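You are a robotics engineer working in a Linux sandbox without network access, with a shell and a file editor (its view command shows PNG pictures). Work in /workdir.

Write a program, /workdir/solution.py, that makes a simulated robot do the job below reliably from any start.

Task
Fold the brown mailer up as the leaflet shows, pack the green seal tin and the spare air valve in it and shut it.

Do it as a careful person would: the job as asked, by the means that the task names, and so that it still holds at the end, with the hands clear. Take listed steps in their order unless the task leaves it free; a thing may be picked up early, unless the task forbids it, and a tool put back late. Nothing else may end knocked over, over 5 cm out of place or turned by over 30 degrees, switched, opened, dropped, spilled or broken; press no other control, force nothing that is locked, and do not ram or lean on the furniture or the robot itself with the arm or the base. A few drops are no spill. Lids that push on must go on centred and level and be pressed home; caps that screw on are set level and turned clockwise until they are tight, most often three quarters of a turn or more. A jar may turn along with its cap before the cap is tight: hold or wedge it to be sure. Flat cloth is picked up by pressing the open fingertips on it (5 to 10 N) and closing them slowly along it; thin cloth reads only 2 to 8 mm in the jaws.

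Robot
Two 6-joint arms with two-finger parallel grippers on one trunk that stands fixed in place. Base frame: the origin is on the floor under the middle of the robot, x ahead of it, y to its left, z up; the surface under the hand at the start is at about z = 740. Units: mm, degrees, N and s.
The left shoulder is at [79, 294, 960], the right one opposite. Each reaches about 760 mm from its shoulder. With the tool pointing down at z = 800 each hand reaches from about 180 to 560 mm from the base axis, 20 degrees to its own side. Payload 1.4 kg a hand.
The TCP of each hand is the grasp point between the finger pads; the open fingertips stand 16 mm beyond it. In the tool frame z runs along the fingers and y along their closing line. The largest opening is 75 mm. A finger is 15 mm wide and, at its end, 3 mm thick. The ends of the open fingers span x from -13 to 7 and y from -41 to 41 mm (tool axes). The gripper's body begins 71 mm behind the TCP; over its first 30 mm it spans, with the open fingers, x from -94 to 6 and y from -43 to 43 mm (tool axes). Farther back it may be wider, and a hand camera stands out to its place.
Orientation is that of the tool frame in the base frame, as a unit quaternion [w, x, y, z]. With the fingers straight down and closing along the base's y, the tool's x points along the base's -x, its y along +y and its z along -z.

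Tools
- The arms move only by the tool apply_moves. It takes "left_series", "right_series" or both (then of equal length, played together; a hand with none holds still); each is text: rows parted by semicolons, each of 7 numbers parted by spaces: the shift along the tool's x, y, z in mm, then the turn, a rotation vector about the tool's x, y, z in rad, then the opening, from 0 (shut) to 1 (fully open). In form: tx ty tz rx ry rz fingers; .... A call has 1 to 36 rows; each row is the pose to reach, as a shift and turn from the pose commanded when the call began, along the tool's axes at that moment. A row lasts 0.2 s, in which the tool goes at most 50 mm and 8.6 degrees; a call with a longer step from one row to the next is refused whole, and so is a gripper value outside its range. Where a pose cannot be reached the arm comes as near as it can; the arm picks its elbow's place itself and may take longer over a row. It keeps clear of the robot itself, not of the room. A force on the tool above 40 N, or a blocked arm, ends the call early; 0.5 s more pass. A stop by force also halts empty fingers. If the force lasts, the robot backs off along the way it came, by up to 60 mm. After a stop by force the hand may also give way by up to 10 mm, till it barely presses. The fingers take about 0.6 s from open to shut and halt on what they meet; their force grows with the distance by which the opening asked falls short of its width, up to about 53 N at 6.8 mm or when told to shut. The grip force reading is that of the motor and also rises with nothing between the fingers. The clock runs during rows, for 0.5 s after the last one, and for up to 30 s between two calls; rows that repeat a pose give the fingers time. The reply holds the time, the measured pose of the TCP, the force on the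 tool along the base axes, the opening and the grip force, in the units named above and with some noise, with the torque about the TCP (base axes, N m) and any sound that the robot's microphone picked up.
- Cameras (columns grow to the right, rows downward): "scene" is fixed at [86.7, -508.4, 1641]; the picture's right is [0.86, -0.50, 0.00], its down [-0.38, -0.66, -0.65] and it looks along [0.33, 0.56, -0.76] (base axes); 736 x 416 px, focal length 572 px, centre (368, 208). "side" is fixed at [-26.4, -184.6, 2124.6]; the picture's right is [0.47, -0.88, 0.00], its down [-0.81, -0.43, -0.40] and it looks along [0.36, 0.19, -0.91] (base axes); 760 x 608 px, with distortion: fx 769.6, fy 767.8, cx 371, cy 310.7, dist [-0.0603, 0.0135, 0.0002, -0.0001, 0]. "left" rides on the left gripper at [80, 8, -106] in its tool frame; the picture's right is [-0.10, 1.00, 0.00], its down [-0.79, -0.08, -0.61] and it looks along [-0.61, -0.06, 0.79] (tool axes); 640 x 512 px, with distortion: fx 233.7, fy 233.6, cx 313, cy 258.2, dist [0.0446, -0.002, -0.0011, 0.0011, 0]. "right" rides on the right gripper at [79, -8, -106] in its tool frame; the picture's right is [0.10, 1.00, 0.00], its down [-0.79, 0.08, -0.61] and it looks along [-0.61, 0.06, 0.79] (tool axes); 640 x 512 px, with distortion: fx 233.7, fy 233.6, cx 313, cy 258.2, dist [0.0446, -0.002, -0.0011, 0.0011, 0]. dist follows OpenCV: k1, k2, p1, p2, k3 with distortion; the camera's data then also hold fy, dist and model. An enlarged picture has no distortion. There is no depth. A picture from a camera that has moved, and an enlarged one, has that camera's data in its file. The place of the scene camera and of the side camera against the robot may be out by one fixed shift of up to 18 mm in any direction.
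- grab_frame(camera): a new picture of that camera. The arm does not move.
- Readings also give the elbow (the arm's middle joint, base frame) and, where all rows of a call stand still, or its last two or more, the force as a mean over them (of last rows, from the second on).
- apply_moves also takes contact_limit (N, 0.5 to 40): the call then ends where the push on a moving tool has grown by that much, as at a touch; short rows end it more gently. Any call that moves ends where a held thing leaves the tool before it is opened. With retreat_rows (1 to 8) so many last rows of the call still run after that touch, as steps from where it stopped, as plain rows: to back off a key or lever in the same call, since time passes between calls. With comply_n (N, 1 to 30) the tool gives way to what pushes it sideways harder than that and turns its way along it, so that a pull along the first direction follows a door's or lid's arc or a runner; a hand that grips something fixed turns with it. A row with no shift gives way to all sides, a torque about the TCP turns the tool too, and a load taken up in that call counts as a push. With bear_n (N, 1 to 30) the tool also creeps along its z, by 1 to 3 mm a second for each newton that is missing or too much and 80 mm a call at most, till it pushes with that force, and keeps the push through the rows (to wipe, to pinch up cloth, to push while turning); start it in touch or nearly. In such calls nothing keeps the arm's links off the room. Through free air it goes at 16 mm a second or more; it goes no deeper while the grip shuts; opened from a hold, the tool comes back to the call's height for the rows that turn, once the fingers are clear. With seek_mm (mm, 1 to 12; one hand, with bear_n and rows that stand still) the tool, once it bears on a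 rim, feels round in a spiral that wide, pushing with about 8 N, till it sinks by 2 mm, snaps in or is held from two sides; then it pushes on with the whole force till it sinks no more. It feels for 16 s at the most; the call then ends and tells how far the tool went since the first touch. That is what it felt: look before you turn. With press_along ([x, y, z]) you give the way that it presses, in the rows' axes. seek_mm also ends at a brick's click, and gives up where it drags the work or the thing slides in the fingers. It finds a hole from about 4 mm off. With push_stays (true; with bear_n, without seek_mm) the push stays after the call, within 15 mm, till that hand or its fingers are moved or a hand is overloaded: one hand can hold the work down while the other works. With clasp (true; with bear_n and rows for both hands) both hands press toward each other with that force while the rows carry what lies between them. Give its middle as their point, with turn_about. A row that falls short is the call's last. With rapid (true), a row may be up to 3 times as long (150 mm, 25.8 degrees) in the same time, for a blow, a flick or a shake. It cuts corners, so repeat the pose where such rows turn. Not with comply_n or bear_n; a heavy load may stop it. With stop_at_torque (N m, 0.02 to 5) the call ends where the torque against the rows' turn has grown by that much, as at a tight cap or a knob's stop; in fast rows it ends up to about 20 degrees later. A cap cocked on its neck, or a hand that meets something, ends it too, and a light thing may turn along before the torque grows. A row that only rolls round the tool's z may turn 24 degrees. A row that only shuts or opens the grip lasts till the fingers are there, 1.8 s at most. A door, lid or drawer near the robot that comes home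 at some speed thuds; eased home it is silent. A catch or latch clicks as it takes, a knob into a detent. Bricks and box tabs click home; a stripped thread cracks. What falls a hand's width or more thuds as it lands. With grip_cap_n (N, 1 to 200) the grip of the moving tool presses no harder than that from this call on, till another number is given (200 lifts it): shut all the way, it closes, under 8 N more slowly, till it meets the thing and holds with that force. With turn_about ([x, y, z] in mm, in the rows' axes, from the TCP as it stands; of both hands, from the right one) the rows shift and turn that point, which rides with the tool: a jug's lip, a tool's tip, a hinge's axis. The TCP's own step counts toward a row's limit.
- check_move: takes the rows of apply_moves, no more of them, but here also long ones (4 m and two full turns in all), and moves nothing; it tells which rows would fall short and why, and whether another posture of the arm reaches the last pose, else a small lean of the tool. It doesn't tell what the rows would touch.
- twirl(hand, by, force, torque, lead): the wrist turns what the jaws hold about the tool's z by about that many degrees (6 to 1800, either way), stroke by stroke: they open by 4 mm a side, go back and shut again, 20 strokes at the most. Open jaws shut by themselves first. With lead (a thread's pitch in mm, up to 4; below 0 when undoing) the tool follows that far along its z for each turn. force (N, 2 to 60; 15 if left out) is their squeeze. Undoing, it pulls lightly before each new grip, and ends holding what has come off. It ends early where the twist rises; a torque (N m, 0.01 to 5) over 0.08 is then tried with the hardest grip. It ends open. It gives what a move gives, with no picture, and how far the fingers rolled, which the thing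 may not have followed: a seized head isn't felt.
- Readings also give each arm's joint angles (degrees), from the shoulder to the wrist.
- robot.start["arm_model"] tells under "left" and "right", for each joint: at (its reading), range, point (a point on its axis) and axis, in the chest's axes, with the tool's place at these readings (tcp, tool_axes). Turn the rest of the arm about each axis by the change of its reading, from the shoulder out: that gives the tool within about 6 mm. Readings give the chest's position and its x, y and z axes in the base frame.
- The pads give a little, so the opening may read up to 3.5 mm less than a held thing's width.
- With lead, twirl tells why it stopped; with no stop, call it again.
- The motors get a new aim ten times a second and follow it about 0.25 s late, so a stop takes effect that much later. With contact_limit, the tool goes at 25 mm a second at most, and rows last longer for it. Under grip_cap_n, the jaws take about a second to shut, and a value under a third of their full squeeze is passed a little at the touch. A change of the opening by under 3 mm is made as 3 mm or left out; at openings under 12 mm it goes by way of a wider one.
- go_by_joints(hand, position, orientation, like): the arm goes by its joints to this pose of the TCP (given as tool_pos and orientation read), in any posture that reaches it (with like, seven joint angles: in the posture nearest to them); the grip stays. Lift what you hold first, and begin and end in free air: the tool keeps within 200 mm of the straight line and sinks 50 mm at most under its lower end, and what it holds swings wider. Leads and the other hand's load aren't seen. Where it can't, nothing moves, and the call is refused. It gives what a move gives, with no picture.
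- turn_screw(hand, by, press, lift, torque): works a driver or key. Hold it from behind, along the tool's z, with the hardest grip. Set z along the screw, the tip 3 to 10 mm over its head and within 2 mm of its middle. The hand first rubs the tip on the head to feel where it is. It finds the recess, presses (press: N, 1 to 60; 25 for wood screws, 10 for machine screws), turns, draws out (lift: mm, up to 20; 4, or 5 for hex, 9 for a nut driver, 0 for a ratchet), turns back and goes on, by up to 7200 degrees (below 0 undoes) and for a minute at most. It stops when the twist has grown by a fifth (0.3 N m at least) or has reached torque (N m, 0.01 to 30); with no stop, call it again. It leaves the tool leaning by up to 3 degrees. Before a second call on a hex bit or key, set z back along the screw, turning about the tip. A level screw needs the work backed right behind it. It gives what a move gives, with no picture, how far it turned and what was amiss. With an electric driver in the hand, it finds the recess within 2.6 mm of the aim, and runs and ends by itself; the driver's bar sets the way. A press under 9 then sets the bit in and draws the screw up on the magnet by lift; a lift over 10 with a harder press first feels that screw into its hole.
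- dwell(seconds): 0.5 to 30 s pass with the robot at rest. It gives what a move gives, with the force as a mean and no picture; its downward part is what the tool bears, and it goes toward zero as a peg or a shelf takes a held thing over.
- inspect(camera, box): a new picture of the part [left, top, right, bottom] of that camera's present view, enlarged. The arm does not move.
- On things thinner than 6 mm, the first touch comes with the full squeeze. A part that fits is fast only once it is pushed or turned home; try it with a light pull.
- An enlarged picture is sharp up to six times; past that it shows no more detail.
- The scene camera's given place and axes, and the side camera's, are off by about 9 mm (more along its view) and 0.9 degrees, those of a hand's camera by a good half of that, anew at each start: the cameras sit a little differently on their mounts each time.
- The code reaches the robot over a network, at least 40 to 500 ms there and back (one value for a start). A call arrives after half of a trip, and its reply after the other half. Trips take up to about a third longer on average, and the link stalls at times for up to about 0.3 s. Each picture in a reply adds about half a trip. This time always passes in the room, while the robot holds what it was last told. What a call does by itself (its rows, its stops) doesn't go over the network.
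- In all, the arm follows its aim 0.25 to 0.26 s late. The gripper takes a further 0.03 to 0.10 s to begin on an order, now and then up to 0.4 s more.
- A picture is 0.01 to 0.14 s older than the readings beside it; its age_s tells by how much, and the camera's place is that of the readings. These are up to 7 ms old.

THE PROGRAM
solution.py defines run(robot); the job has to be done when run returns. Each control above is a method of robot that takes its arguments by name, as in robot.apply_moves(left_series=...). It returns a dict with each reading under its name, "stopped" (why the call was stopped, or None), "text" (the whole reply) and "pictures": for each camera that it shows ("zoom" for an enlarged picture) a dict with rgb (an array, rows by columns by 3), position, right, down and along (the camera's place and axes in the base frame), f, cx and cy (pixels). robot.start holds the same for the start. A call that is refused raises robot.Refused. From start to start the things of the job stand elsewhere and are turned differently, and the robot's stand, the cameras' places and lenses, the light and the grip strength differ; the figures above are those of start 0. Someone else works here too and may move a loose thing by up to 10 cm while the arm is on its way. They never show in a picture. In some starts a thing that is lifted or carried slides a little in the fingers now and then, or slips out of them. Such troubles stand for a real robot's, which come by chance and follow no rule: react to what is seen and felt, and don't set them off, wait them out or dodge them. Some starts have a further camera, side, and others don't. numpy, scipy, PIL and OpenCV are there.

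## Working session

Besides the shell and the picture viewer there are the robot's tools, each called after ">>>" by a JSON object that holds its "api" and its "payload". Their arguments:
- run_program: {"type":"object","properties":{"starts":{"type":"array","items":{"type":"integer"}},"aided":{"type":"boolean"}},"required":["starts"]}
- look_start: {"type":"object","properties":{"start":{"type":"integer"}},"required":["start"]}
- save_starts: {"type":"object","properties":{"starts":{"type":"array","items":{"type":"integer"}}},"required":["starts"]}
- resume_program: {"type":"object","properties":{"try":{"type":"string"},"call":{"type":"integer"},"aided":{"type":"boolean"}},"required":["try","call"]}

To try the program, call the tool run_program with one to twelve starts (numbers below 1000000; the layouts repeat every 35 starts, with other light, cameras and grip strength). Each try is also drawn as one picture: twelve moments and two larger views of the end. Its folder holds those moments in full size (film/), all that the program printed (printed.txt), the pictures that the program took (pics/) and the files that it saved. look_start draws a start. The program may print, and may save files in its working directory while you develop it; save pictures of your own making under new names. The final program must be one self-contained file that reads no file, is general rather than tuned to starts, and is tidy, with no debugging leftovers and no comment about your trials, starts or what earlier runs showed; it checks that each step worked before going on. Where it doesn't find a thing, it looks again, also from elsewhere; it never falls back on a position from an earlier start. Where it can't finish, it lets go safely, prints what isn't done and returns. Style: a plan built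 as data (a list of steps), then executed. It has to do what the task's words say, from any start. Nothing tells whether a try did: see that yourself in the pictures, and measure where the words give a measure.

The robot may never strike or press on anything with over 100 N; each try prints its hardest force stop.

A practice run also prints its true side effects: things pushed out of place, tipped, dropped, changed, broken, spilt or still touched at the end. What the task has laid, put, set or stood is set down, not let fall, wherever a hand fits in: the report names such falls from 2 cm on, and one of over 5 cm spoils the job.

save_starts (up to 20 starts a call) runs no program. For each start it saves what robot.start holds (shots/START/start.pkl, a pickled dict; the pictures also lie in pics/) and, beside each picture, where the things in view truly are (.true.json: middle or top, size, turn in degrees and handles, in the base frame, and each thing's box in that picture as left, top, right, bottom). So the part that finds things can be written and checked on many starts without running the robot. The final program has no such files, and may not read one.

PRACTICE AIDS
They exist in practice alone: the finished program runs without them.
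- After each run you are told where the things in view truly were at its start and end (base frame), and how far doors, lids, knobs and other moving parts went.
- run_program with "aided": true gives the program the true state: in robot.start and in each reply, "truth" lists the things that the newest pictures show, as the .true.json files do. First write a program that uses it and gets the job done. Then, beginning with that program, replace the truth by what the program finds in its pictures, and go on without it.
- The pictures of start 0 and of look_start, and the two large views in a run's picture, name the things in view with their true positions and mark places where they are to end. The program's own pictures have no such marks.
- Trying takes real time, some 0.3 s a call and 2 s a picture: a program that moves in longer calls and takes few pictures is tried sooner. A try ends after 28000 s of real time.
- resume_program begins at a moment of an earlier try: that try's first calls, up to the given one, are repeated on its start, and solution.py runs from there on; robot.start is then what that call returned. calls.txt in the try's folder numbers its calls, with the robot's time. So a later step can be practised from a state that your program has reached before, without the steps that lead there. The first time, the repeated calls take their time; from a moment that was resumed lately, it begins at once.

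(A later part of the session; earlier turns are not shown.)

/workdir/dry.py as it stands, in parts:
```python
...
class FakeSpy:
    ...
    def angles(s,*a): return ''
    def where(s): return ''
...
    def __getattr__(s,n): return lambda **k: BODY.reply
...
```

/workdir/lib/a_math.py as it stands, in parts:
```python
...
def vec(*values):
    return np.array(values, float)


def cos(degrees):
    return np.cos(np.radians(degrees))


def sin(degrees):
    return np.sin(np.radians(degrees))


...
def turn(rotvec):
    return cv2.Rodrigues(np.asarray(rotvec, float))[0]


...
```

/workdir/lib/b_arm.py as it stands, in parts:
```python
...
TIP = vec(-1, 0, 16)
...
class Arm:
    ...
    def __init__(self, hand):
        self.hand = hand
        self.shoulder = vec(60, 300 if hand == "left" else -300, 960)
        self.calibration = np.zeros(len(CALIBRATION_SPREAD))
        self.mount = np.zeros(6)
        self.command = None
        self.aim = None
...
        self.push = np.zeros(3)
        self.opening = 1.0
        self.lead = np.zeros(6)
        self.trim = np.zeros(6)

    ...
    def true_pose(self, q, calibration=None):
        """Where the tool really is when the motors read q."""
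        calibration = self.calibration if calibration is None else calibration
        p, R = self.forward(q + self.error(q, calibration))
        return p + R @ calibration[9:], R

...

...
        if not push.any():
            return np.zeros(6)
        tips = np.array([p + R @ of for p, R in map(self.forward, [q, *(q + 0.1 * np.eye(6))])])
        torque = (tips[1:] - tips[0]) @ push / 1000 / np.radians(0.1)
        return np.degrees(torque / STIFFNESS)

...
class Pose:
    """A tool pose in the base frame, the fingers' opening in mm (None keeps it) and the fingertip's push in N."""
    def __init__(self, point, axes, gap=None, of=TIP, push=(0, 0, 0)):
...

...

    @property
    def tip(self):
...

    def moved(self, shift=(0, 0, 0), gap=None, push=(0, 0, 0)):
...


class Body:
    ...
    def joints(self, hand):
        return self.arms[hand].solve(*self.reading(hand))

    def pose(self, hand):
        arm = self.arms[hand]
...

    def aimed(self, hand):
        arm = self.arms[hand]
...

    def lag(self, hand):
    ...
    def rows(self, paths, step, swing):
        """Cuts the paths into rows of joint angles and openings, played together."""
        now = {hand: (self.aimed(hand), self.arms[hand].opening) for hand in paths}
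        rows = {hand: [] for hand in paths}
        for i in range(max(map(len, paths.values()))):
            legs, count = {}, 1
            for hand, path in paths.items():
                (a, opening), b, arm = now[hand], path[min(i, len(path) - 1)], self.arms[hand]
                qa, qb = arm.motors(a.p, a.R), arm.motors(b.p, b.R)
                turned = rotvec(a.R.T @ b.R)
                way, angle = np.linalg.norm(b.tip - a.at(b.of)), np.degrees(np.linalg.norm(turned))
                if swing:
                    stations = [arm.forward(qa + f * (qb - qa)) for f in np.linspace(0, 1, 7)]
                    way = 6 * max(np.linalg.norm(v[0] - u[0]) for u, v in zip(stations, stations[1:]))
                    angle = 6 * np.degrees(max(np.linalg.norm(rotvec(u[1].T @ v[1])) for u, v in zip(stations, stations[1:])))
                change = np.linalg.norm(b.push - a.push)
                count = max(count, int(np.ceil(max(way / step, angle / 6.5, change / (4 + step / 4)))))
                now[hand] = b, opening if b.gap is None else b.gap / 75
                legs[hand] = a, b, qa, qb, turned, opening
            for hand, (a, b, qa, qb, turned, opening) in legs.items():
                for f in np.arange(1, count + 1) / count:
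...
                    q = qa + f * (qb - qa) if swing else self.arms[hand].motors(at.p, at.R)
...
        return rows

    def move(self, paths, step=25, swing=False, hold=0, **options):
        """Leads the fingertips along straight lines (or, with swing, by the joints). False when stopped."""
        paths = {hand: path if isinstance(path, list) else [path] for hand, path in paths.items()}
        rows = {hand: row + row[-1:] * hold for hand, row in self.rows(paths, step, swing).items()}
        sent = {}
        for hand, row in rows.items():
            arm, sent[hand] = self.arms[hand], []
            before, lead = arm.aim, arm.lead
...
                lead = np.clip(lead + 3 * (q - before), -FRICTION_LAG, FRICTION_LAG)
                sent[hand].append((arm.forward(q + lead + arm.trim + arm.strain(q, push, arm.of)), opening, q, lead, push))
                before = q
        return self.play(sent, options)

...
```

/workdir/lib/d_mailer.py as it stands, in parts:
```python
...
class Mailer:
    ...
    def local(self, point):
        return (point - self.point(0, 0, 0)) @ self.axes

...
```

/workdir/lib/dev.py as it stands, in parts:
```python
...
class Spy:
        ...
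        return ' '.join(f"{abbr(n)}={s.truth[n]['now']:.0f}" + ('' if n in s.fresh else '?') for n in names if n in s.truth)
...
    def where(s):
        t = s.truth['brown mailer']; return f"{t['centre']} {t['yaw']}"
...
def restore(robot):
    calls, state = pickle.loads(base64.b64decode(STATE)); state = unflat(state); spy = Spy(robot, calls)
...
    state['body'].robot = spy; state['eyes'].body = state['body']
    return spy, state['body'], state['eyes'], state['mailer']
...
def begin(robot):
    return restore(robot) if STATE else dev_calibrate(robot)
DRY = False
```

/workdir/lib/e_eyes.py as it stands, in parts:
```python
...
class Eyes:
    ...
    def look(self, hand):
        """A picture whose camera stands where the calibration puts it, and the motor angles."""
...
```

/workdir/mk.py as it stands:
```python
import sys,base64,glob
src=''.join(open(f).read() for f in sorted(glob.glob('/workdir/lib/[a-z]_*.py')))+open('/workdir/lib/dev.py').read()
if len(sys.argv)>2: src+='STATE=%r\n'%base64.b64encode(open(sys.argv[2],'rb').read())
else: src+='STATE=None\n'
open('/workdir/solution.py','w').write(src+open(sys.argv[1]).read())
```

```bash
cd /workdir && python3 - <<'EOF'
s=open('lib/b_arm.py').read()
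s=s.replace('''    def strain(self, q, push):
        """How far the soft joints must be sent beyond q for the fingertip to push with this force."""''','''    def strain(self, q, push, of):
        """How far the soft joints must be sent beyond q for a point of the tool to push with this force."""''')
s=s.replace("tips = np.array([p + R @ TIP for","tips = np.array([p + R @ of for")
s=s.replace('''        self.p, self.R, self.gap, self.push = point - axes @ of, axes, gap, vec(*push)

    @property
    def tip(self):
        return self.p + self.R @ TIP

    def moved(self, shift=(0, 0, 0), gap=None, push=(0, 0, 0)):
        return Pose(self.tip + shift, self.R, self.gap if gap is None else gap, push=push)
''','''        self.p, self.R, self.gap, self.of, self.push = point - axes @ of, axes, gap, of, vec(*push)

    def at(self, of):
        return self.p + self.R @ of

    @property
    def tip(self):
        return self.at(self.of)

    def moved(self, shift=(0, 0, 0), gap=None, push=(0, 0, 0)):
        return Pose(self.tip + shift, self.R, self.gap if gap is None else gap, self.of, push)
''')
s=s.replace("        self.push = np.zeros(3)\n        self.opening","        self.of = TIP\n        self.push = np.zeros(3)\n        self.opening")
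s=s.replace('''        return Pose(*self.arms[hand].true_pose(self.joints(hand)), of=np.zeros(3))
''','''        arm = self.arms[hand]
        p, R = arm.true_pose(self.joints(hand))
        return Pose(p + R @ arm.of, R, of=arm.of)
''')
s=s.replace('''        return Pose(*arm.true_pose(arm.aim), of=np.zeros(3), push=arm.push)
''','''        p, R = arm.true_pose(arm.aim)
        return Pose(p + R @ arm.of, R, of=arm.of, push=arm.push)
''')
s=s.replace("way, angle = np.linalg.norm(b.tip - a.tip), np.degrees","way, angle = np.linalg.norm(b.tip - a.at(b.of)), np.degrees")
s=s.replace("at = Pose(a.tip + f * (b.tip - a.tip), a.R @ turn(f * turned))","at = Pose(a.at(b.of) + f * (b.tip - a.at(b.of)), a.R @ turn(f * turned), of=b.of)")
s=s.replace("""                    rows[hand].append((q, opening + f * (now[hand][1] - opening), a.push + f * (b.push - a.push)))""","""                    rows[hand].append((q, opening + f * (now[hand][1] - opening), a.push + f * (b.push - a.push), b.of))""")
s=s.replace("for q, opening, push in row:","for q, opening, push, arm.of in row:")
s=s.replace("arm.strain(q, push))","arm.strain(q, push, arm.of))")
open('lib/b_arm.py','w').write(s)
s=open('lib/dev.py').read()
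s=s.replace("    state['body'].robot = spy;","    for a in state['body'].arms.values(): a.__dict__.setdefault('of', TIP)\n    state['body'].robot = spy;")
s=s.replace("    def where(s):","    def now(s, n): return s.truth[n]['now']\n    def where(s):")
open('lib/dev.py','w').write(s)
s=open('dry.py').read()
s=s.replace("    def where(s): return ''","    def where(s): return ''\n    def now(s,n): return 0")
open('dry.py','w').write(s)
EOF
cat > src/x2.py <<'EOF'
def run(robot):
    spy, body, eyes, m = begin(robot)
    def st(tag):
        eyes.look('right'); print(tag, m.local(body.pose('right').tip), np.round(body.reply['right_wrist_force']), spy.now('front'), spy.where())
    hold=lambda z,f=0,n=0: m.pose((-25,35,z),(sin(38),0,-cos(38)),(-.4,-1,0),0,push=(0,-n,-f))
    tip=lambda y,z,n=0,f=0,t=0,u=5,x=45: m.pose((x,y,z),(-sin(t),sin(u),-cos(t)),(1,0,0),75,of=vec(-1,37.5,16),push=(0,n,-f))
    body.move({'right':tip(-119,60),'left':hold(60)},step=40,swing=True)
    body.move({'right':[tip(-119,10),tip(-119,-3)],'left':[hold(12),hold(2,4)]},step=6)
    body.move({'left':hold(2,16)},step=3); st('touch')
    z=m.local(body.pose('right').tip)[2]
    body.move({'right':[tip(-113,z-3,4,2),tip(-113,z-3,9,2)],'left':[hold(2,16,2),hold(2,16,5)]},step=3); st('pre')
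    body.move({'right':tip(-113,z-1,9,0)},step=1); st('off')
    arc=lambda a,n,t=0: tip(-51.5-61.3*cos(a),z+61.3*sin(a),n,0,t)
    for a in (4,8,12,16,20,25,30,40,50,60):
        body.move({'right':arc(a,9 if a<30 else 7)},step=1.5 if a<20 else 4); st(a)
EOF
python3 mk.py src/x2.py runs/027_start5/ck_cal.pkl && python3 dry.py 429 -55 -80
```

```text
  DRY run 652 rtipz -3 
  DRY run 655 rtipz -6 
  DRY run 656 rtipz -4 
  DRY run 659 hands 24 body-carriage row 2/3
  DRY run 659 hands 23 body-carriage row 2/3
  DRY run 659 hands 22 body-carriage row 2/3
  DRY run 659 hands 21 body-carriage row 1/2
  DRY run 659 hands 18 body-carriage row 1/2
  DRY run 659 hands 16 body-carriage row 1/2
  DRY run 659 hands 11 body-carriage row 2/3
  DRY run 659 hands 10 body-carriage row 0/3
  DRY run 659 hands 14 body-carriage row 0/3
dry time 22.200000000000003
```

>>> {"api": "resume_program", "payload": {"try": "027_start5", "call": 32, "aided": true}}

```text
start 5: the program ran to its end; ended at 81 s after 28 calls; force stops 0; side effects: parcel is still touched; picture: runs/030_start5/film.png
truly, at the start (base frame, mm): brown mailer middle [429.0, -55.0, 741.0], turned -80.0 degrees; green seal tin middle [387.0, 261.0, 748.0], turned 145.0 degrees; brown mailer inside top [433.0, -54.0, 743.0], turned -80.0 degrees; spare air valve middle [538.0, -284.0, 749.0], turned 16.0 degrees; brown mailer left front ear middle [330.0, 41.0, 741.0], turned to -0.0 degrees (shut 90.0, open 0.0); brown mailer left wall top middle [401.0, 100.0, 741.0], turned to -0.0 degrees (shut 90.0, open 0.0); brown mailer left outer wall middle [407.0, 67.0, 741.0], turned to -0.0 degrees (shut 90.0, open 0.0); brown mailer left inner wall middle [395.0, 133.0, 741.0], turned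 to -0.0 degrees (shut 90.0, open 0.0); brown mailer front wall middle [348.0, -69.0, 741.0], turned to 0.0 degrees (shut 90.0, open 0.0); brown mailer left back ear middle [488.0, 70.0, 741.0], turned to 0.0 degrees (shut 90.0, open 0.0); brown mailer back wall middle [510.0, -41.0, 741.0], turned to -0.0 degrees (shut 90.0, open 0.0); brown mailer right front ear middle [369.0, -180.0, 741.0], turned to -0.0 degrees (shut 90.0, open 0.0); brown mailer right outer wall middle [451.0, -177.0, 741.0], turned to -0.0 degrees (shut 90.0, open 0.0); brown mailer left lid wing middle [570.0, 76.0, 741.0], turned to 0.0 degrees (shut 90.0, open 0.0); brown mailer right inner wall middle [463.0, -243.0, 741.0], turned to -0.0 degrees (shut 90.0, open 0.0); brown mailer right wall top middle [457.0, -210.0, 741.0], turned to -0.0 degrees (shut 90.0, open 0.0)
truly, at the end (base frame, mm): brown mailer middle [429.0, -56.0, 741.0], turned -79.0 degrees; green seal tin middle [387.0, 261.0, 748.0], turned 145.0 degrees; brown mailer inside top [433.0, -55.0, 743.0], turned -79.0 degrees; spare air valve middle [538.0, -284.0, 749.0], turned 16.0 degrees; brown mailer back wall middle [510.0, -41.0, 742.0], turned to 0.0 degrees (shut 90.0, open 0.0); brown mailer left back ear middle [488.0, 69.0, 742.0], turned to 0.0 degrees (shut 90.0, open 0.0); brown mailer left outer wall middle [407.0, 66.0, 742.0], turned to 0.0 degrees (shut 90.0, open 0.0); brown mailer front wall middle [349.0, -71.0, 742.0], turned to 0.1 degrees (shut 90.0, open 0.0); brown mailer right outer wall middle [452.0, -178.0, 742.0], turned to 0.0 degrees (shut 90.0, open 0.0); brown mailer right front ear middle [371.0, -181.0, 742.0], turned to 0.0 degrees (shut 90.0, open 0.0); brown mailer left wall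 top middle [400.0, 99.0, 742.0], turned to -0.0 degrees (shut 90.0, open 0.0); brown mailer left front ear middle [329.0, 40.0, 742.0], turned to 0.0 degrees (shut 90.0, open 0.0); brown mailer lid middle [589.0, -26.0, 742.0], turned to -0.0 degrees (shut 90.0, open 0.0); brown mailer right wall top middle [458.0, -211.0, 742.0], turned to -0.0 degrees (shut 90.0, open 0.0); brown mailer right back ear middle [529.0, -152.0, 742.0], turned to 0.0 degrees (shut 90.0, open 0.0); brown mailer left lid wing middle [570.0, 76.0, 742.0], turned to 0.0 degrees (shut 90.0, open 0.0)
truly, parts that move: brown mailer left front ear turns from 90 (shut) to 0 (open) degrees: -0 at the start, -0 to -0 on the way, 0 at the end; brown mailer left wall top turns from 90 (shut) to 0 (open) degrees: -0 at the start, -0 to -0 on the way, -0 at the end; brown mailer left outer wall turns from 90 (shut) to 0 (open) degrees: -0 at the start, -0 to -0 on the way, 0 at the end; brown mailer left inner wall turns from 90 (shut) to 0 (open) degrees: -0 at the start, -0 to -0 on the way, -0 at the end; brown mailer front wall turns from 90 (shut) to 0 (open) degrees: 0 at the start, 0 to 12.4 on the way, 0.1 at the end; brown mailer left back ear turns from 90 (shut) to 0 (open) degrees: 0 at the start, 0 to 0 on the way, 0 at the end; brown mailer back wall turns from 90 (shut) to 0 (open) degrees: -0 at the start, -0 to -0 on the way, 0 at the end; brown mailer right front ear turns from 90 (shut) to 0 (open) degrees: -0 at the start, -0 to -0 on the way, 0 at the end
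touch [  47.  -120.9   -0.3] [ 0. -0. 13.] 0.0 [429.0, -55.0, 741.0] -80.0
pre [  47.4 -109.6    0.7] [-10.  -4.   6.] 0.0 [429.0, -55.0, 741.0] -80.0
off [  47.2 -107.7    2.8] [-8. -1. -5.] 1.0 [429.0, -55.0, 741.0] -80.0
4 [  47.9 -107.1    8.1] [-4. -1. -6.] 6.1 [429.0, -55.0, 741.0] -80.0
8 [  48.  -106.8   12. ] [-6. -1. -7.] 9.3 [429.0, -55.0, 741.0] -80.0
12 [  47.8 -105.9   15.4] [-8. -3. -8.] 12.4 [429.0, -56.0, 741.0] -80.0
16 [ 37.6 -74.4  23.6] [ 0.  0. -3.] 0.1 [429.0, -56.0, 741.0] -79.0
20 [ 36.7 -70.4  26.2] [ 0.  1. -5.] 0.1 [429.0, -56.0, 741.0] -79.0
25 [ 35.7 -66.8  31.6] [-0.  1. -4.] 0.1 [429.0, -56.0, 741.0] -79.0
30 [ 38.7 -71.5  34.9] [-0.  0. -3.] 0.1 [429.0, -56.0, 741.0] -79.0
40 [ 39.7 -66.8  43.8] [ 0.  2. -4.] 0.1 [429.0, -56.0, 741.0] -79.0
50 [ 40.2 -60.   49.5] [-6. -4.  2.] 0.1 [429.0, -56.0, 741.0] -79.0
60 [ 39.5 -51.3  56.1] [-7. -5.  1.] 0.1 [429.0, -56.0, 741.0] -79.0
```

```bash
cd /workdir && ls runs/029_start5/pics | tail -30 | tr '\n' ' '; python3 -c "
import glob,cv2,numpy as np
f=sorted(glob.glob('runs/029_start5/pics/*zoom*.png')); print(f)
ims=[cv2.imread(x) for x in f]; print(ims[0].shape)
cv2.imwrite('v/t.png',cv2.resize(np.hstack(ims),None,fx=0.7,fy=0.7))"
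```

```text
046_right.json 046_right.png 049_right.json 049_right.png 050_zoom.json 050_zoom.png 052_right.json 052_right.png 054_right.json 054_right.png 056_right.json 056_right.png 059_right.json 059_right.png 061_right.json 061_right.png 062_zoom.json 062_zoom.png 064_right.json 064_right.png 066_right.json 066_right.png 069_right.json 069_right.png 071_right.json 071_right.png 073_right.json 073_right.png ['runs/029_start5/pics/050_zoom.png', 'runs/029_start5/pics/062_zoom.png']
(512, 640, 3)
```

View /workdir/v/t.png

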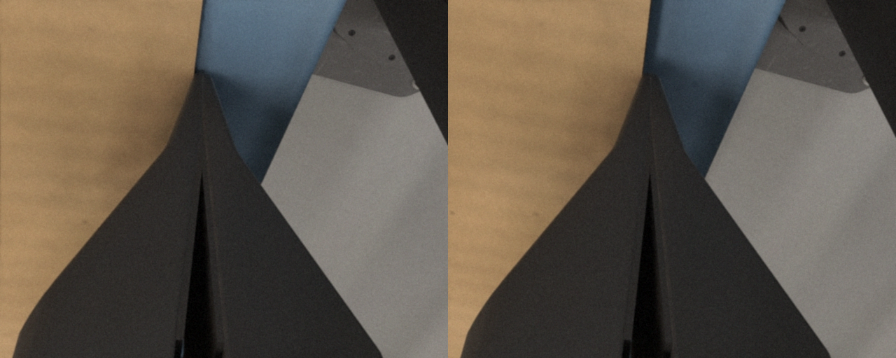

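```bash
cd /workdir && cat > src/x2.py <<'EOF'
def run(robot):
    spy, body, eyes, m = begin(robot)
    def st(tag):
        eyes.look('right'); print(tag, m.local(body.pose('right').tip), np.round(body.reply['right_wrist_force']), spy.now('front'), spy.where())
    hold=lambda z,f=0,n=0: m.pose((10,40,z),(sin(38),0,-cos(38)),(-.9,-1,0),0,push=(0,-n,-f))
    tip=lambda y,z,n=0,f=0,t=0,u=0,x=24: m.pose((x,y,z),(-sin(t),sin(u),-cos(t)),(1,-.0,0),0,push=(0,n,-f))
    body.move({'right':tip(-121,60),'left':hold(60)},step=40,swing=True)
    body.move({'left':[hold(12),hold(2,4)]},step=6)
    body.move({'left':hold(2,19)},step=3)
    for H in (5,9,13,17):
        body.move({'right':[tip(-121,10),tip(-121,-3)],'left':hold(2,19)},step=6)
        z=m.local(body.pose('right').tip)[2]
        body.move({'right':[tip(-115.5,z-3,4,2),tip(-115.5,z-3,H,3)],'left':[hold(2,19,2),hold(2,19,H*.6)]},step=3); st(f'H{H} z{z:.1f}')
        body.move({'right':tip(-115.5,z-1,H,0)},step=1)
        arc=lambda a,n,t=0: tip(-51.5-61.3*cos(a)-2.7,z+61.3*sin(a),n,0,t,0)
        for a in (2,4,6,8,10,12,14,17,20,24,28,34,40):
            last=m.local(body.pose('right').tip),np.round(body.reply['right_wrist_force'])
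            body.move({'right':arc(a,H)},step=1.5)
            if m.local(body.pose('right').tip)[1]-last[0][1]>10: print('  slipped after',*last); break
            if a in (6,14,20,28,40): st(f'   {a}')
        body.move({'right':[arc(a,0),tip(-121,25)],'left':[hold(2,19)]*2},step=8); st('   rest')
        if spy.now('front')>2: break
EOF
python3 mk.py src/x2.py runs/027_start5/ck_cal.pkl && python3 dry.py 429 -55 -80 | sort | uniq -c | sort -rn | head -8
```

```text
      4   DRY run 658 rtipz -4 
      4   DRY run 657 rtipz -6 
      1 dry time 94.0
```

>>> {"api": "resume_program", "payload": {"try": "027_start5", "call": 32, "aided": true}}

```text
start 5: the program ran to its end; ended at 116 s after 46 calls; force stops 2, the hardest at 40 N; side effects: parcel is still touched; picture: runs/031_start5/film.png
truly, at the start (base frame, mm): brown mailer middle [429.0, -55.0, 741.0], turned -80.0 degrees; green seal tin middle [387.0, 261.0, 748.0], turned 145.0 degrees; brown mailer inside top [433.0, -54.0, 743.0], turned -80.0 degrees; spare air valve middle [538.0, -284.0, 749.0], turned 16.0 degrees; brown mailer left front ear middle [330.0, 41.0, 741.0], turned to -0.0 degrees (shut 90.0, open 0.0); brown mailer left wall top middle [401.0, 100.0, 741.0], turned to -0.0 degrees (shut 90.0, open 0.0); brown mailer left outer wall middle [407.0, 67.0, 741.0], turned to -0.0 degrees (shut 90.0, open 0.0); brown mailer left inner wall middle [395.0, 133.0, 741.0], turned to -0.0 degrees (shut 90.0, open 0.0); brown mailer front wall middle [348.0, -69.0, 741.0], turned to 0.0 degrees (shut 90.0, open 0.0); brown mailer left back ear middle [488.0, 70.0, 741.0], turned to 0.0 degrees (shut 90.0, open 0.0); brown mailer back wall middle [510.0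, -41.0, 741.0], turned to -0.0 degrees (shut 90.0, open 0.0); brown mailer right front ear middle [369.0, -180.0, 741.0], turned to -0.0 degrees (shut 90.0, open 0.0); brown mailer right outer wall middle [451.0, -177.0, 741.0], turned to -0.0 degrees (shut 90.0, open 0.0); brown mailer left lid wing middle [570.0, 76.0, 741.0], turned to 0.0 degrees (shut 90.0, open 0.0); brown mailer right inner wall middle [463.0, -243.0, 741.0], turned to -0.0 degrees (shut 90.0, open 0.0); brown mailer right wall top middle [457.0, -210.0, 741.0], turned to -0.0 degrees (shut 90.0, open 0.0)
truly, at the end (base frame, mm): brown mailer middle [465.0, -54.0, 741.0], turned -84.0 degrees; green seal tin middle [387.0, 261.0, 748.0], turned 145.0 degrees; brown mailer inside top [469.0, -54.0, 743.0], turned -84.0 degrees; spare air valve middle [538.0, -284.0, 749.0], turned 16.0 degrees; brown mailer back wall middle [546.0, -46.0, 741.0], turned to 0.0 degrees (shut 90.0, open 0.0); brown mailer front wall middle [383.0, -62.0, 742.0], turned to 1.0 degrees (shut 90.0, open 0.0); brown mailer right front ear middle [396.0, -174.0, 742.0], turned to 0.0 degrees (shut 90.0, open 0.0); brown mailer right outer wall middle [477.0, -177.0, 742.0], turned to 0.0 degrees (shut 90.0, open 0.0); brown mailer left outer wall middle [452.0, 69.0, 742.0], turned to 0.0 degrees (shut 90.0, open 0.0); brown mailer right back ear middle [556.0, -158.0, 742.0], turned to 0.1 degrees (shut 90.0, open 0.0); brown mailer left back ear middle [534.0, 66.0, 742.0], turned to 0.1 degrees (shut 90.0, open 0.0); brown mailer left front ear middle [373.0, 50.0, 742.0], turned to 0.0 degrees (shut 90.0, open 0.0); brown mailer lid middle [626.0, -38.0, 742.0], turned to -0.0 degrees (shut 90.0, open 0.0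); brown mailer right wall top middle [480.0, -211.0, 742.0], turned to 0.0 degrees (shut 90.0, open 0.0); brown mailer left wall top middle [449.0, 103.0, 742.0], turned to -0.0 degrees (shut 90.0, open 0.0); brown mailer right lid wing middle [637.0, -142.0, 742.0], turned to 0.0 degrees (shut 90.0, open 0.0)
truly, parts that move: brown mailer left front ear turns from 90 (shut) to 0 (open) degrees: -0 at the start, -0 to -0 on the way, 0 at the end; brown mailer left wall top turns from 90 (shut) to 0 (open) degrees: -0 at the start, -0 to -0 on the way, -0 at the end; brown mailer left outer wall turns from 90 (shut) to 0 (open) degrees: -0 at the start, -0 to 0.1 on the way, 0 at the end; brown mailer left inner wall turns from 90 (shut) to 0 (open) degrees: -0 at the start, -0 to -0 on the way, -0 at the end; brown mailer front wall turns from 90 (shut) to 0 (open) degrees: 0 at the start, 0 to 13.2 on the way, 1 at the end; brown mailer left back ear turns from 90 (shut) to 0 (open) degrees: 0 at the start, 0 to 0.1 on the way, 0.1 at the end; brown mailer back wall turns from 90 (shut) to 0 (open) degrees: -0 at the start, -0 to -0 on the way, 0 at the end; brown mailer right front ear turns from 90 (shut) to 0 (open) degrees: -0 at the start, -0 to -0 on the way, 0 at the end
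H5 z-0.1 [  23.9 -122.2    0.5] [-8. -2. 10.] 0.0 [429.0, -56.0, 741.0] -80.0
   6 [  20.8 -110.9    7.9] [-2. -0. -7.] 5.6 [429.0, -56.0, 741.0] -80.0
  slipped after [  21.3 -110.1   11.1] [-4. -0. -7.]
   rest [  24.7 -123.3   24.8] [ 5.  3. -3.] 0.1 [429.0, -56.0, 741.0] -80.0
H9 z-0.1 [  26.7 -120.3    0.6] [-13.  -5.  11.] 0.1 [429.0, -57.0, 741.0] -80.0
   6 [  23.2 -109.3    8.5] [-7. -3. -6.] 5.9 [430.0, -57.0, 741.0] -80.0
   14 [  23.7 -107.9   15.9] [-7. -1. -8.] 13.2 [430.0, -57.0, 741.0] -80.0
  slipped after [  23.7 -107.9   15.9] [-7. -1. -8.]
   rest [  25.5 -123.7   23.4] [ 6.  3. -3.] 0.2 [430.0, -57.0, 741.0] -80.0
   STOP 66 stopped in row 4 (left hand): the force on the tool passed its limit at 40 N (the readings are from after the 
H13 z-0.5 [  24.7 -112.3    1. ] [-1.  1.  1.] 0.1 [430.0, -57.0, 741.0] -80.0
  slipped after [ 21.3 -99.1   2.3] [-2.  0. -4.]
   rest [  24.4 -120.7   23.6] [ 5.  4. -3.] 1.1 [453.0, -53.0, 741.0] -83.0
   STOP 73 stopped in row 5 (left hand): the force on the tool passed its limit at 40 N (the readings are from after the 
H17 z-0.1 [ 16.1 -89.8   2. ] [-2. -1.  0.] 0.8 [454.0, -53.0, 741.0] -84.0
  slipped after [ 11.8 -68.1  10. ] [ 1.  1. -4.]
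   rest [  25.2 -122.5   23.7] [ 5.  3. -3.] 1.0 [465.0, -54.0, 741.0] -84.0
```

```bash
cd /workdir && python3 - <<'EOF'
import json,glob
for n in range(35):
    T={}
    for f in glob.glob(f'shots/{n}/pics/*.true.json'):
        d=json.load(open(f)); d=d if isinstance(d,list) else d.get('things',d)
        for t in d: T[t['name']]=t
    g=lambda k:(f"{T[k]['centre'][0]:.0f},{T[k]['centre'][1]:.0f},{T[k]['yaw']:.0f}" if k in T else '-')
    print(n,'M',g('brown mailer'),'T',g('green seal tin'),'V',g('spare air valve'),'L',g('leaflet'),'side' if glob.glob(f'shots/{n}/pics/*side.png') else '')
EOF
```

```text
0 M 429,30,-123 T 399,383,162 V 586,-223,81 L 645,404,-76 side
1 M 463,10,-89 T 416,336,-95 V 572,-295,50 L - side
2 M 374,7,-99 T 331,299,-179 V 314,-303,92 L - side
3 M 447,-25,-82 T 506,349,11 V 421,-317,23 L - side
4 M 363,24,-116 T 402,334,90 V 393,-202,169 L - side
5 M 429,-55,-80 T 387,261,145 V 538,-284,16 L - side
6 M 385,5,-42 T 461,377,-12 V 457,-215,40 L - side
7 M 457,-72,-95 T 393,269,175 V 323,-233,28 L - side
8 M 367,-88,-74 T 231,227,-59 V 278,-334,-161 L - side
9 M 471,15,-128 T 407,452,66 V 476,-233,-9 L - side
10 M 517,24,73 T 496,315,-101 V 716,-259,-33 L - side
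11 M 380,34,-6 T 268,343,-163 V 412,-256,95 L - side
12 M 520,1,47 T 412,335,-68 V 388,-264,-17 L 642,448,-87 side
13 M 457,-48,-74 T 434,250,112 V 337,-290,-144 L - side
14 M 387,-119,-116 T 337,240,-3 V 399,-327,-96 L - side
15 M 469,28,-122 T 503,329,103 V 429,-306,146 L - side
16 M 403,-91,-87 T 362,218,-40 V 377,-400,-174 L - side
17 M 478,32,-171 T 373,213,-3 V 382,-257,108 L - side
18 M 490,-124,119 T 311,140,-163 V 452,-477,-10 L - side
19 M 422,-174,-24 T 275,237,-75 V 301,-398,10 L - side
20 M 322,16,44 T 316,313,-160 V 352,-162,10 L 536,449,-81 side
21 M 329,74,-108 T 417,387,-47 V 565,-144,9 L 626,452,-84 side
22 M 489,186,13 T 543,441,146 V 455,-147,176 L - side
23 M 352,67,-2 T 358,433,112 V 497,-167,-153 L - side
24 M 364,32,26 T 476,313,-151 V 350,-280,-175 L - side
25 M 519,11,59 T 512,458,0 V 598,-277,-143 L - side
26 M 412,-95,-125 T 382,186,98 V 428,-342,-18 L - side
27 M 319,9,-111 T 302,305,34 V 460,-228,169 L - side
28 M 399,3,-129 T 481,292,-169 V 271,-236,94 L - side
29 M 479,-64,42 T 459,358,-131 V 514,-292,-132 L - side
30 M 440,57,-81 T 500,421,-48 V 576,-81,7 L - side
31 M 419,-37,47 T 404,312,-4 V 396,-347,24 L - side
32 M 468,74,-65 T 494,482,-166 V 664,-114,-169 L - side
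33 M 404,35,-115 T 362,298,155 V 414,-302,-6 L - side
34 M 275,27,-107 T 394,297,74 V 466,-250,15 L 588,402,-90 side
```

```bash
cd /workdir && cat > src/x5.py <<'EOF'
def run(robot):
    spy, body, eyes, m = begin(robot)
    def st(tag,h='left'):
        eyes.look(h); print(tag, m.local(body.pose('right').tip), np.round(body.reply['right_wrist_force']), spy.angles('back','lid','flap','right back ear','left back ear','right wing','front'), spy.where())
    hold=lambda z,f=0,n=0,y=-35: m.pose((0,y,z),(0,sin(48),-cos(48)),(1,0,0),0,push=(0,n,-f))
    tip=lambda y,z,t=0,push=(0,0,0): m.pose((0,y,z),(0,-sin(t),-cos(t)),(1,0,0),0,push=push)
    body.move({'right':tip(279,60),'left':hold(60)},step=40,swing=True)
    body.move({'right':[tip(279,10),tip(279,-2.5)],'left':[hold(12),hold(3,4)]},step=6)
    body.move({'left':hold(3,12)},step=3)
    z=m.local(body.pose('right').tip)[2]
    body.move({'right':[tip(271,z-2,0,(0,-4,-1)),tip(271,z-2,0,(0,-8,-1))],'left':[hold(3,12,1),hold(3,12,3)]},step=3); st('pre')
    arc=lambda a,n: tip(51.5+217*cos(a)+2.7,z+217*sin(a),0,(0,-n*cos(a),-n*sin(a)))
    body.move({'right':arc(1,7)},step=1)
    for a in (10,20,30,40):
        body.move({'right':arc(a,5)},step=8); st(a)
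    body.move({'right':[arc(a,4) for a in (30,20)]+[tip(290,75)]},step=15); st('rest')
    body.move({'right':[tip(300,25,55)]},step=25)
    sw=lambda a,r,t,f=0: tip(51.5+r*cos(a)+4*sin(a),1.5+r*sin(a)-4*cos(a),t,(0,-f*sin(a),f*cos(a)))
    body.move({'right':[tip(245,18,55)]},step=15); st('under')
    for a,r,t in ((25,195,55),(45,190,55),(65,175,55),(90,150,55),(110,130,45),(130,100,35)):
        m.angles['back']=a
        body.move({'right':[sw(a,r,t,1)]},step=15); st(f's{a}')
    body.move({'left':[hold(10),hold(40,y=-130),hold(120,y=-260)]},step=25); st('left gone')
    for a,r,t,f in ((145,70,15,3),(160,50,0,5),(170,45,0,8),(178,45,0,12),(178,45,0,20)):
        m.angles['back']=a
        body.move({'right':[sw(a,r,t,f)]},step=8); st(f's{a}')
    m.angles['back']=90
    body.move({'right':[sw(150,55,10),sw(120,70,35),sw(90,80,55),sw(60,100,55)]},step=15); st('released')
EOF
python3 mk.py src/x5.py && python3 dry.py 478 32 -171
```

```text
  DRY run 655 rtipz -4 
  DRY run 659 rJ -10 J4 row 4/5
  DRY run 660 rJ -2 J4 row 0/9
  DRY run 661 rJ -14 J4 row 8/9
  DRY run 663 rJ -10 J4 row 1/4
  DRY run 666 rJ -12 J4 row 4/5
  DRY run 666 rJ -12 J4 row 4/5
  DRY run 666 rJ -5 J4 row 0/5
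  DRY run 670 rJ -6 J3 row 2/5
  DRY run 670 rJ -6 J3 row 1/4
  DRY run 670 rJ -6 J3 row 0/5
  DRY run 670 rJ -6 J3 row 0/5
  DRY run 670 rJ -6 J3 row 0/5
  DRY run 672 rJ -6 J3 row 0/15
dry time 46.0
```

```bash
cd /workdir && python3 - <<'EOF'
s=open('src/x5.py').read()
s=s.replace("tip=lambda y,z,t=0,push=(0,0,0): m.pose((0,y,z),(0,-sin(t),-cos(t)),(1,0,0),0,push=push)","tip=lambda y,z,t=0,push=(0,0,0): m.pose((15,y,z),(-np.interp(t,[0,55],[0.22*(y<200),0.35]),-sin(t),-cos(t)),(1,0,0),0,push=push)")
s=s.replace("m.pose((0,y,z),(0,sin(48)","m.pose((15,y,z),(-.15,sin(48)")
open('src/x5.py','w').write(s)
EOF
python3 mk.py src/x5.py && python3 dry.py 478 32 -171
```

```text
  DRY run 655 rtipz -4 
  DRY run 659 rJ 2 J4 row 4/5
dry time 44.0
```

>>> {"api": "run_program", "payload": {"starts": [17], "aided": true}}

```text
start 17: the program ran to its end; ended at 117 s after 77 calls; force stops 0; side effects: none; picture: runs/032_start17/film.png
truly, at the start (base frame, mm): brown mailer middle [478.0, 32.0, 741.0], turned -171.0 degrees; green seal tin middle [373.0, 213.0, 748.0], turned -3.0 degrees; brown mailer inside top [479.0, 28.0, 743.0], turned -171.0 degrees; spare air valve middle [382.0, -257.0, 749.0], turned 108.0 degrees; brown mailer right front ear middle [355.0, 95.0, 741.0], turned to -0.0 degrees (shut 90.0, open 0.0); brown mailer right lid wing middle [400.0, -144.0, 741.0], turned to 0.0 degrees (shut 90.0, open 0.0); brown mailer right back ear middle [379.0, -64.0, 741.0], turned to 0.0 degrees (shut 90.0, open 0.0); brown mailer front wall middle [466.0, 113.0, 741.0], turned to 0.0 degrees (shut 90.0, open 0.0); brown mailer right inner wall middle [290.0, 3.0, 741.0], turned to -0.0 degrees (shut 90.0, open 0.0); brown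 mailer right wall top middle [322.0, 8.0, 741.0], turned to -0.0 degrees (shut 90.0, open 0.0); brown mailer right outer wall middle [356.0, 13.0, 741.0], turned to -0.0 degrees (shut 90.0, open 0.0); brown mailer lid middle [503.0, -128.0, 741.0], turned to -0.0 degrees (shut 90.0, open 0.0); brown mailer back wall middle [491.0, -49.0, 741.0], turned to -0.0 degrees (shut 90.0, open 0.0); brown mailer tuck flap middle [515.0, -204.0, 741.0], turned to -0.0 degrees (shut 90.0, open 0.0); brown mailer left front ear middle [577.0, 129.0, 741.0], turned to -0.0 degrees (shut 90.0, open 0.0); brown mailer left outer wall middle [601.0, 51.0, 741.0], turned to -0.0 degrees (shut 90.0, open 0.0)
truly, at the end (base frame, mm): brown mailer middle [477.0, 30.0, 742.0], turned -171.0 degrees; green seal tin middle [373.0, 213.0, 748.0], turned -3.0 degrees; brown mailer inside top [478.0, 26.0, 743.0], turned -171.0 degrees; spare air valve middle [382.0, -257.0, 749.0], turned 108.0 degrees; brown mailer back wall middle [490.0, -51.0, 741.0], turned to 0.0 degrees (shut 90.0, open 0.0); brown mailer lid middle [503.0, -130.0, 742.0], turned to 0.6 degrees (shut 90.0, open 0.0); brown mailer right lid wing middle [400.0, -147.0, 742.0], turned to -0.1 degrees (shut 90.0, open 0.0); brown mailer right back ear middle [379.0, -67.0, 742.0], turned to 0.0 degrees (shut 90.0, open 0.0); brown mailer tuck flap middle [515.0, -206.0, 743.0], turned to 0.6 degrees (shut 90.0, open 0.0); brown mailer left lid wing middle [606.0, -114.0, 742.0], turned to -0.1 degrees (shut 90.0, open 0.0); brown mailer left back ear middle [601.0, -32.0, 742.0], turned to 0.0 degrees (shut 90.0, open 0.0); brown mailer right outer wall middle [355.0, 11.0, 742.0], turned to 0.0 degrees (shut 90.0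, open 0.0); brown mailer right wall top middle [322.0, 6.0, 742.0], turned to -0.0 degrees (shut 90.0, open 0.0); brown mailer left outer wall middle [600.0, 50.0, 742.0], turned to 0.0 degrees (shut 90.0, open 0.0); brown mailer front wall middle [465.0, 111.0, 742.0], turned to 0.2 degrees (shut 90.0, open 0.0); brown mailer right inner wall middle [289.0, 0.0, 742.0], turned to -0.0 degrees (shut 90.0, open 0.0)
truly, parts that move: brown mailer right front ear turns from 90 (shut) to 0 (open) degrees: -0 at the start, -0 to -0 on the way, 0 at the end; brown mailer right lid wing turns from 90 (shut) to 0 (open) degrees: 0 at the start, -0.1 to 0 on the way, -0.1 at the end; brown mailer right back ear turns from 90 (shut) to 0 (open) degrees: 0 at the start, 0 to 0 on the way, 0 at the end; brown mailer front wall turns from 90 (shut) to 0 (open) degrees: 0 at the start, 0 to 0.2 on the way, 0.2 at the end; brown mailer right inner wall turns from 90 (shut) to 0 (open) degrees: -0 at the start, -0 to -0 on the way, -0 at the end; brown mailer right wall top turns from 90 (shut) to 0 (open) degrees: -0 at the start, -0 to -0 on the way, -0 at the end; brown mailer right outer wall turns from 90 (shut) to 0 (open) degrees: -0 at the start, -0 to -0 on the way, 0 at the end; brown mailer lid turns from 90 (shut) to 0 (open) degrees: -0 at the start, -0 to 10.3 on the way, 0.6 at the end
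miss [1.1 1.  0.6 1.  0.8 0.9] mailer [ 474.7   33.4 -170.5] [478.0, 32.0, 741.0] -171.0
CHECKPOINT cal call 32
pre [ 16.9 272.5  -2.4] [-3. -9. 10.] back=-0 lid=0 flap=-0 RBE=0 LBE=0? RW=0 front=0 [478.0, 32.0, 741.0] -171.0
10 [ 16.3 264.6  35. ] [ 1. -3. -4.] back=6 lid=5 flap=1 RBE=0 LBE=0? RW=0 front=0 [478.0, 32.0, 741.0] -171.0
20 [ 16.1 255.   70.9] [ 5. -3. -3.] back=0 lid=1 flap=1 RBE=-0 LBE=0? RW=-0 front=0 [478.0, 32.0, 741.0] -171.0
30 [ 14.3 230.8 104.5] [ 2. -0. -3.] back=0 lid=1 flap=1 RBE=-0 LBE=0? RW=-0 front=0 [478.0, 32.0, 741.0] -171.0
40 [ 13.2 207.5 134.1] [-13.  -4.  -2.] back=-0 lid=1 flap=1 RBE=0 LBE=0? RW=-0 front=0 [478.0, 32.0, 741.0] -171.0
rest [ 15.4 286.9  75. ] [-12.  -1.  -0.] back=-0 lid=1 flap=1 RBE=0 LBE=0? RW=-0 front=0 [478.0, 32.0, 741.0] -171.0
under [ 16.  243.4  18.2] [ 2. -2. -5.] back=-0 lid=1 flap=1 RBE=0 LBE=0? RW=-0 front=0 [478.0, 31.0, 741.0] -171.0
s25 [ 16.5 228.5  81.4] [ 7. -2. -4.] back=-0 lid=1 flap=1 RBE=0 LBE=0? RW=-0 front=0 [478.0, 31.0, 741.0] -171.0
s45 [ 15.4 187.6 134. ] [ 7. -2. -2.] back=-0 lid=1 flap=1 RBE=0 LBE=0? RW=-0 front=0 [478.0, 31.0, 741.0] -171.0
s65 [ 16.8 127.7 160.1] [ 0. -0. -2.] back=-0 lid=1 flap=1? RBE=0 LBE=0 RW=-0? front=0 [478.0, 31.0, 741.0] -171.0
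s90 [ 18.2  54.2 149.3] [-6. -1.  1.] back=-0 lid=1 flap=1? RBE=0 LBE=0 RW=-0? front=0 [478.0, 31.0, 741.0] -171.0
s110 [ 15.4   8.8 126.2] [-7. -4.  1.] back=-0 lid=1 flap=1? RBE=0 LBE=0 RW=-0? front=0 [478.0, 31.0, 741.0] -171.0
s130 [17.  -9.1 80.5] [-8. -3.  1.] back=-0 lid=1 flap=1? RBE=0 LBE=0 RW=-0? front=0 [478.0, 31.0, 741.0] -171.0
left gone [16.3 -8.8 79.9] [-6. -4.  1.] back=-0 lid=1 flap=1? RBE=0 LBE=0 RW=-0? front=0 [478.0, 31.0, 742.0] -171.0
s145 [16.  -5.7 43. ] [-2. -2.  2.] back=-0 lid=1 flap=1? RBE=0 LBE=0 RW=-0? front=0 [478.0, 31.0, 742.0] -171.0
s160 [16.1  1.3 17.8] [-10.  -7.   1.] back=-0 lid=1 flap=1? RBE=0 LBE=0 RW=-0? front=0 [478.0, 31.0, 742.0] -171.0
s170 [22.5  9.2  3.2] [5. 5. 9.] back=0 lid=1 flap=1? RBE=0 LBE=0 RW=-0 front=0 [478.0, 31.0, 741.0] -171.0
s178 [23.8  9.5  0.6] [ 1.  2. 22.] back=0 lid=1 flap=1? RBE=0 LBE=0 RW=-0 front=0 [478.0, 31.0, 741.0] -171.0
s178 [27.2 12.1 -6.2] [-2. -1. 29.] back=0 lid=1 flap=1? RBE=0 LBE=0 RW=-0 front=0 [478.0, 31.0, 741.0] -171.0
released [ 13.2 105.8  87. ] [-0.  1. -4.] back=0 lid=1 flap=1 RBE=0 LBE=0 RW=-0 front=0 [477.0, 30.0, 742.0] -171.0
```

```bash
cd /workdir && python3 - <<'EOF'
s=open('src/x5.py').read()
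a=s.index("    arc=lambda a,n:"); b=s.index("    body.move({'right':[tip(300,25,55)]}")
s=s[:a]+'''    arc=lambda a,n: tip(51.5+217*cos(a)+2.7-0.15*a,z+217*sin(a),0,(0,-n,0))
    body.move({'right':arc(1,9)},step=1)
    for a,n in ((6,9),(10,9),(14,8),(18,8),(24,7),(30,6),(36,5),(42,4)):
        body.move({'right':arc(a,n)},step=5); st(a)
    body.move({'right':[arc(a,4) for a in (30,20)]+[tip(290,75)]},step=15); st('rest')
    if spy.now('back')<5 and not DRY: return
'''+s[b:]
s=s.replace("(0,-8,-1))],'left':[hold(3,12,1),hold(3,12,3)]","(0,-9,-1))],'left':[hold(3,12,2),hold(3,12,4)]")
s=s.replace("'right back ear','left back ear','right wing','front'","'right back ear','front'")
open('src/x5.py','w').write(s)
EOF
python3 mk.py src/x5.py runs/032_start17/ck_cal.pkl && python3 dry.py 478 32 -171
```

```text
  DRY run 655 rtipz -4 
  DRY run 659 rJ -1 J4 row 4/5
dry time 50.0
```

>>> {"api": "resume_program", "payload": {"try": "032_start17", "call": 32, "aided": true}}

```text
start 17: the program ran to its end; ended at 89 s after 24 calls; force stops 0; side effects: parcel is still touched; picture: runs/033_start17/film.png
truly, at the start (base frame, mm): brown mailer middle [478.0, 32.0, 741.0], turned -171.0 degrees; green seal tin middle [373.0, 213.0, 748.0], turned -3.0 degrees; brown mailer inside top [479.0, 28.0, 743.0], turned -171.0 degrees; spare air valve middle [382.0, -257.0, 749.0], turned 108.0 degrees; brown mailer right front ear middle [355.0, 95.0, 741.0], turned to -0.0 degrees (shut 90.0, open 0.0); brown mailer right lid wing middle [400.0, -144.0, 741.0], turned to 0.0 degrees (shut 90.0, open 0.0); brown mailer right back ear middle [379.0, -64.0, 741.0], turned to 0.0 degrees (shut 90.0, open 0.0); brown mailer front wall middle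 [466.0, 113.0, 741.0], turned to 0.0 degrees (shut 90.0, open 0.0); brown mailer right inner wall middle [290.0, 3.0, 741.0], turned to -0.0 degrees (shut 90.0, open 0.0); brown mailer right wall top middle [322.0, 8.0, 741.0], turned to -0.0 degrees (shut 90.0, open 0.0); brown mailer right outer wall middle [356.0, 13.0, 741.0], turned to -0.0 degrees (shut 90.0, open 0.0); brown mailer lid middle [503.0, -128.0, 741.0], turned to -0.0 degrees (shut 90.0, open 0.0); brown mailer back wall middle [491.0, -49.0, 741.0], turned to -0.0 degrees (shut 90.0, open 0.0); brown mailer tuck flap middle [515.0, -204.0, 741.0], turned to -0.0 degrees (shut 90.0, open 0.0); brown mailer left front ear middle [577.0, 129.0, 741.0], turned to -0.0 degrees (shut 90.0, open 0.0); brown mailer left outer wall middle [601.0, 51.0, 741.0], turned to -0.0 degrees (shut 90.0, open 0.0)
truly, at the end (base frame, mm): brown mailer middle [478.0, 31.0, 741.0], turned -171.0 degrees; green seal tin middle [373.0, 213.0, 748.0], turned -3.0 degrees; brown mailer inside top [479.0, 27.0, 743.0], turned -171.0 degrees; spare air valve middle [382.0, -257.0, 749.0], turned 108.0 degrees; brown mailer front wall middle [466.0, 112.0, 742.0], turned to 0.7 degrees (shut 90.0, open 0.0); brown mailer tuck flap middle [515.0, -205.0, 745.0], turned to 0.7 degrees (shut 90.0, open 0.0); brown mailer right front ear middle [355.0, 94.0, 742.0], turned to 0.0 degrees (shut 90.0, open 0.0); brown mailer right outer wall middle [356.0, 12.0, 742.0], turned to 0.1 degrees (shut 90.0, open 0.0); brown mailer back wall middle [491.0, -50.0, 742.0], turned to 0.0 degrees (shut 90.0, open 0.0); brown mailer left front ear middle [577.0, 128.0, 742.0], turned to 0.0 degrees (shut 90.0, open 0.0); brown mailer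 right wall top middle [322.0, 7.0, 742.0], turned to -0.0 degrees (shut 90.0, open 0.0); brown mailer left outer wall middle [601.0, 50.0, 742.0], turned to 0.0 degrees (shut 90.0, open 0.0); brown mailer lid middle [503.0, -129.0, 743.0], turned to 1.5 degrees (shut 90.0, open 0.0); brown mailer right back ear middle [379.0, -66.0, 742.0], turned to 0.0 degrees (shut 90.0, open 0.0); brown mailer right lid wing middle [400.0, -145.0, 743.0], turned to -0.0 degrees (shut 90.0, open 0.0); brown mailer right inner wall middle [290.0, 2.0, 742.0], turned to -0.0 degrees (shut 90.0, open 0.0)
truly, parts that move: brown mailer right front ear turns from 90 (shut) to 0 (open) degrees: -0 at the start, -0 to -0 on the way, 0 at the end; brown mailer right lid wing turns from 90 (shut) to 0 (open) degrees: 0 at the start, 0 to 0 on the way, -0 at the end; brown mailer right back ear turns from 90 (shut) to 0 (open) degrees: 0 at the start, 0 to 0 on the way, 0 at the end; brown mailer front wall turns from 90 (shut) to 0 (open) degrees: 0 at the start, 0 to 0.7 on the way, 0.7 at the end; brown mailer right inner wall turns from 90 (shut) to 0 (open) degrees: -0 at the start, -0 to -0 on the way, -0 at the end; brown mailer right wall top turns from 90 (shut) to 0 (open) degrees: -0 at the start, -0 to -0 on the way, -0 at the end; brown mailer right outer wall turns from 90 (shut) to 0 (open) degrees: -0 at the start, -0 to 0.1 on the way, 0.1 at the end; brown mailer lid turns from 90 (shut) to 0 (open) degrees: -0 at the start, -0 to 14.7 on the way, 1.5 at the end
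pre [ 16.9 271.3  -2.5] [ -6. -11.  10.] back=0 lid=-0 flap=-0 RBE=0 front=0 [478.0, 32.0, 741.0] -171.0
6 [ 16.6 265.2  20.9] [ 2. -6. -3.] back=3 lid=4 flap=2 RBE=0 front=0 [478.0, 32.0, 741.0] -171.0
10 [ 16.4 262.9  36.4] [ 3. -7. -3.] back=5 lid=6 flap=2 RBE=0 front=0 [478.0, 32.0, 741.0] -171.0
14 [ 16.5 260.2  50.7] [ 1. -5. -3.] back=7 lid=8 flap=3 RBE=0 front=0 [478.0, 32.0, 741.0] -171.0
18 [ 16.2 254.9  66.2] [ 3. -7. -2.] back=9 lid=11 flap=4 RBE=0 front=0 [478.0, 32.0, 741.0] -171.0
24 [ 16.1 245.9  88.1] [ 3. -7. -2.] back=12 lid=15 flap=6 RBE=0 front=0 [478.0, 32.0, 741.0] -171.0
30 [ 13.5 220.6 110.2] [-7. -1. -1.] back=0 lid=2 flap=1 RBE=0 front=1 [478.0, 32.0, 741.0] -171.0
36 [ 14.8 208.8 126.3] [-13.  -3.  -2.] back=0 lid=2 flap=1 RBE=0 front=1 [478.0, 31.0, 741.0] -171.0
   LIMIT right joint 4 [14.5 60.  32.6 87.7  1.3 11.2]
42 [ 16.  195.4 141.3] [4. 0. 0.] back=0 lid=2 flap=1 RBE=0 front=1 [478.0, 31.0, 741.0] -171.0
rest [ 14.6 286.   75.5] [-12.  -1.  -0.] back=0 lid=2 flap=1 RBE=0 front=1 [478.0, 31.0, 741.0] -171.0
```

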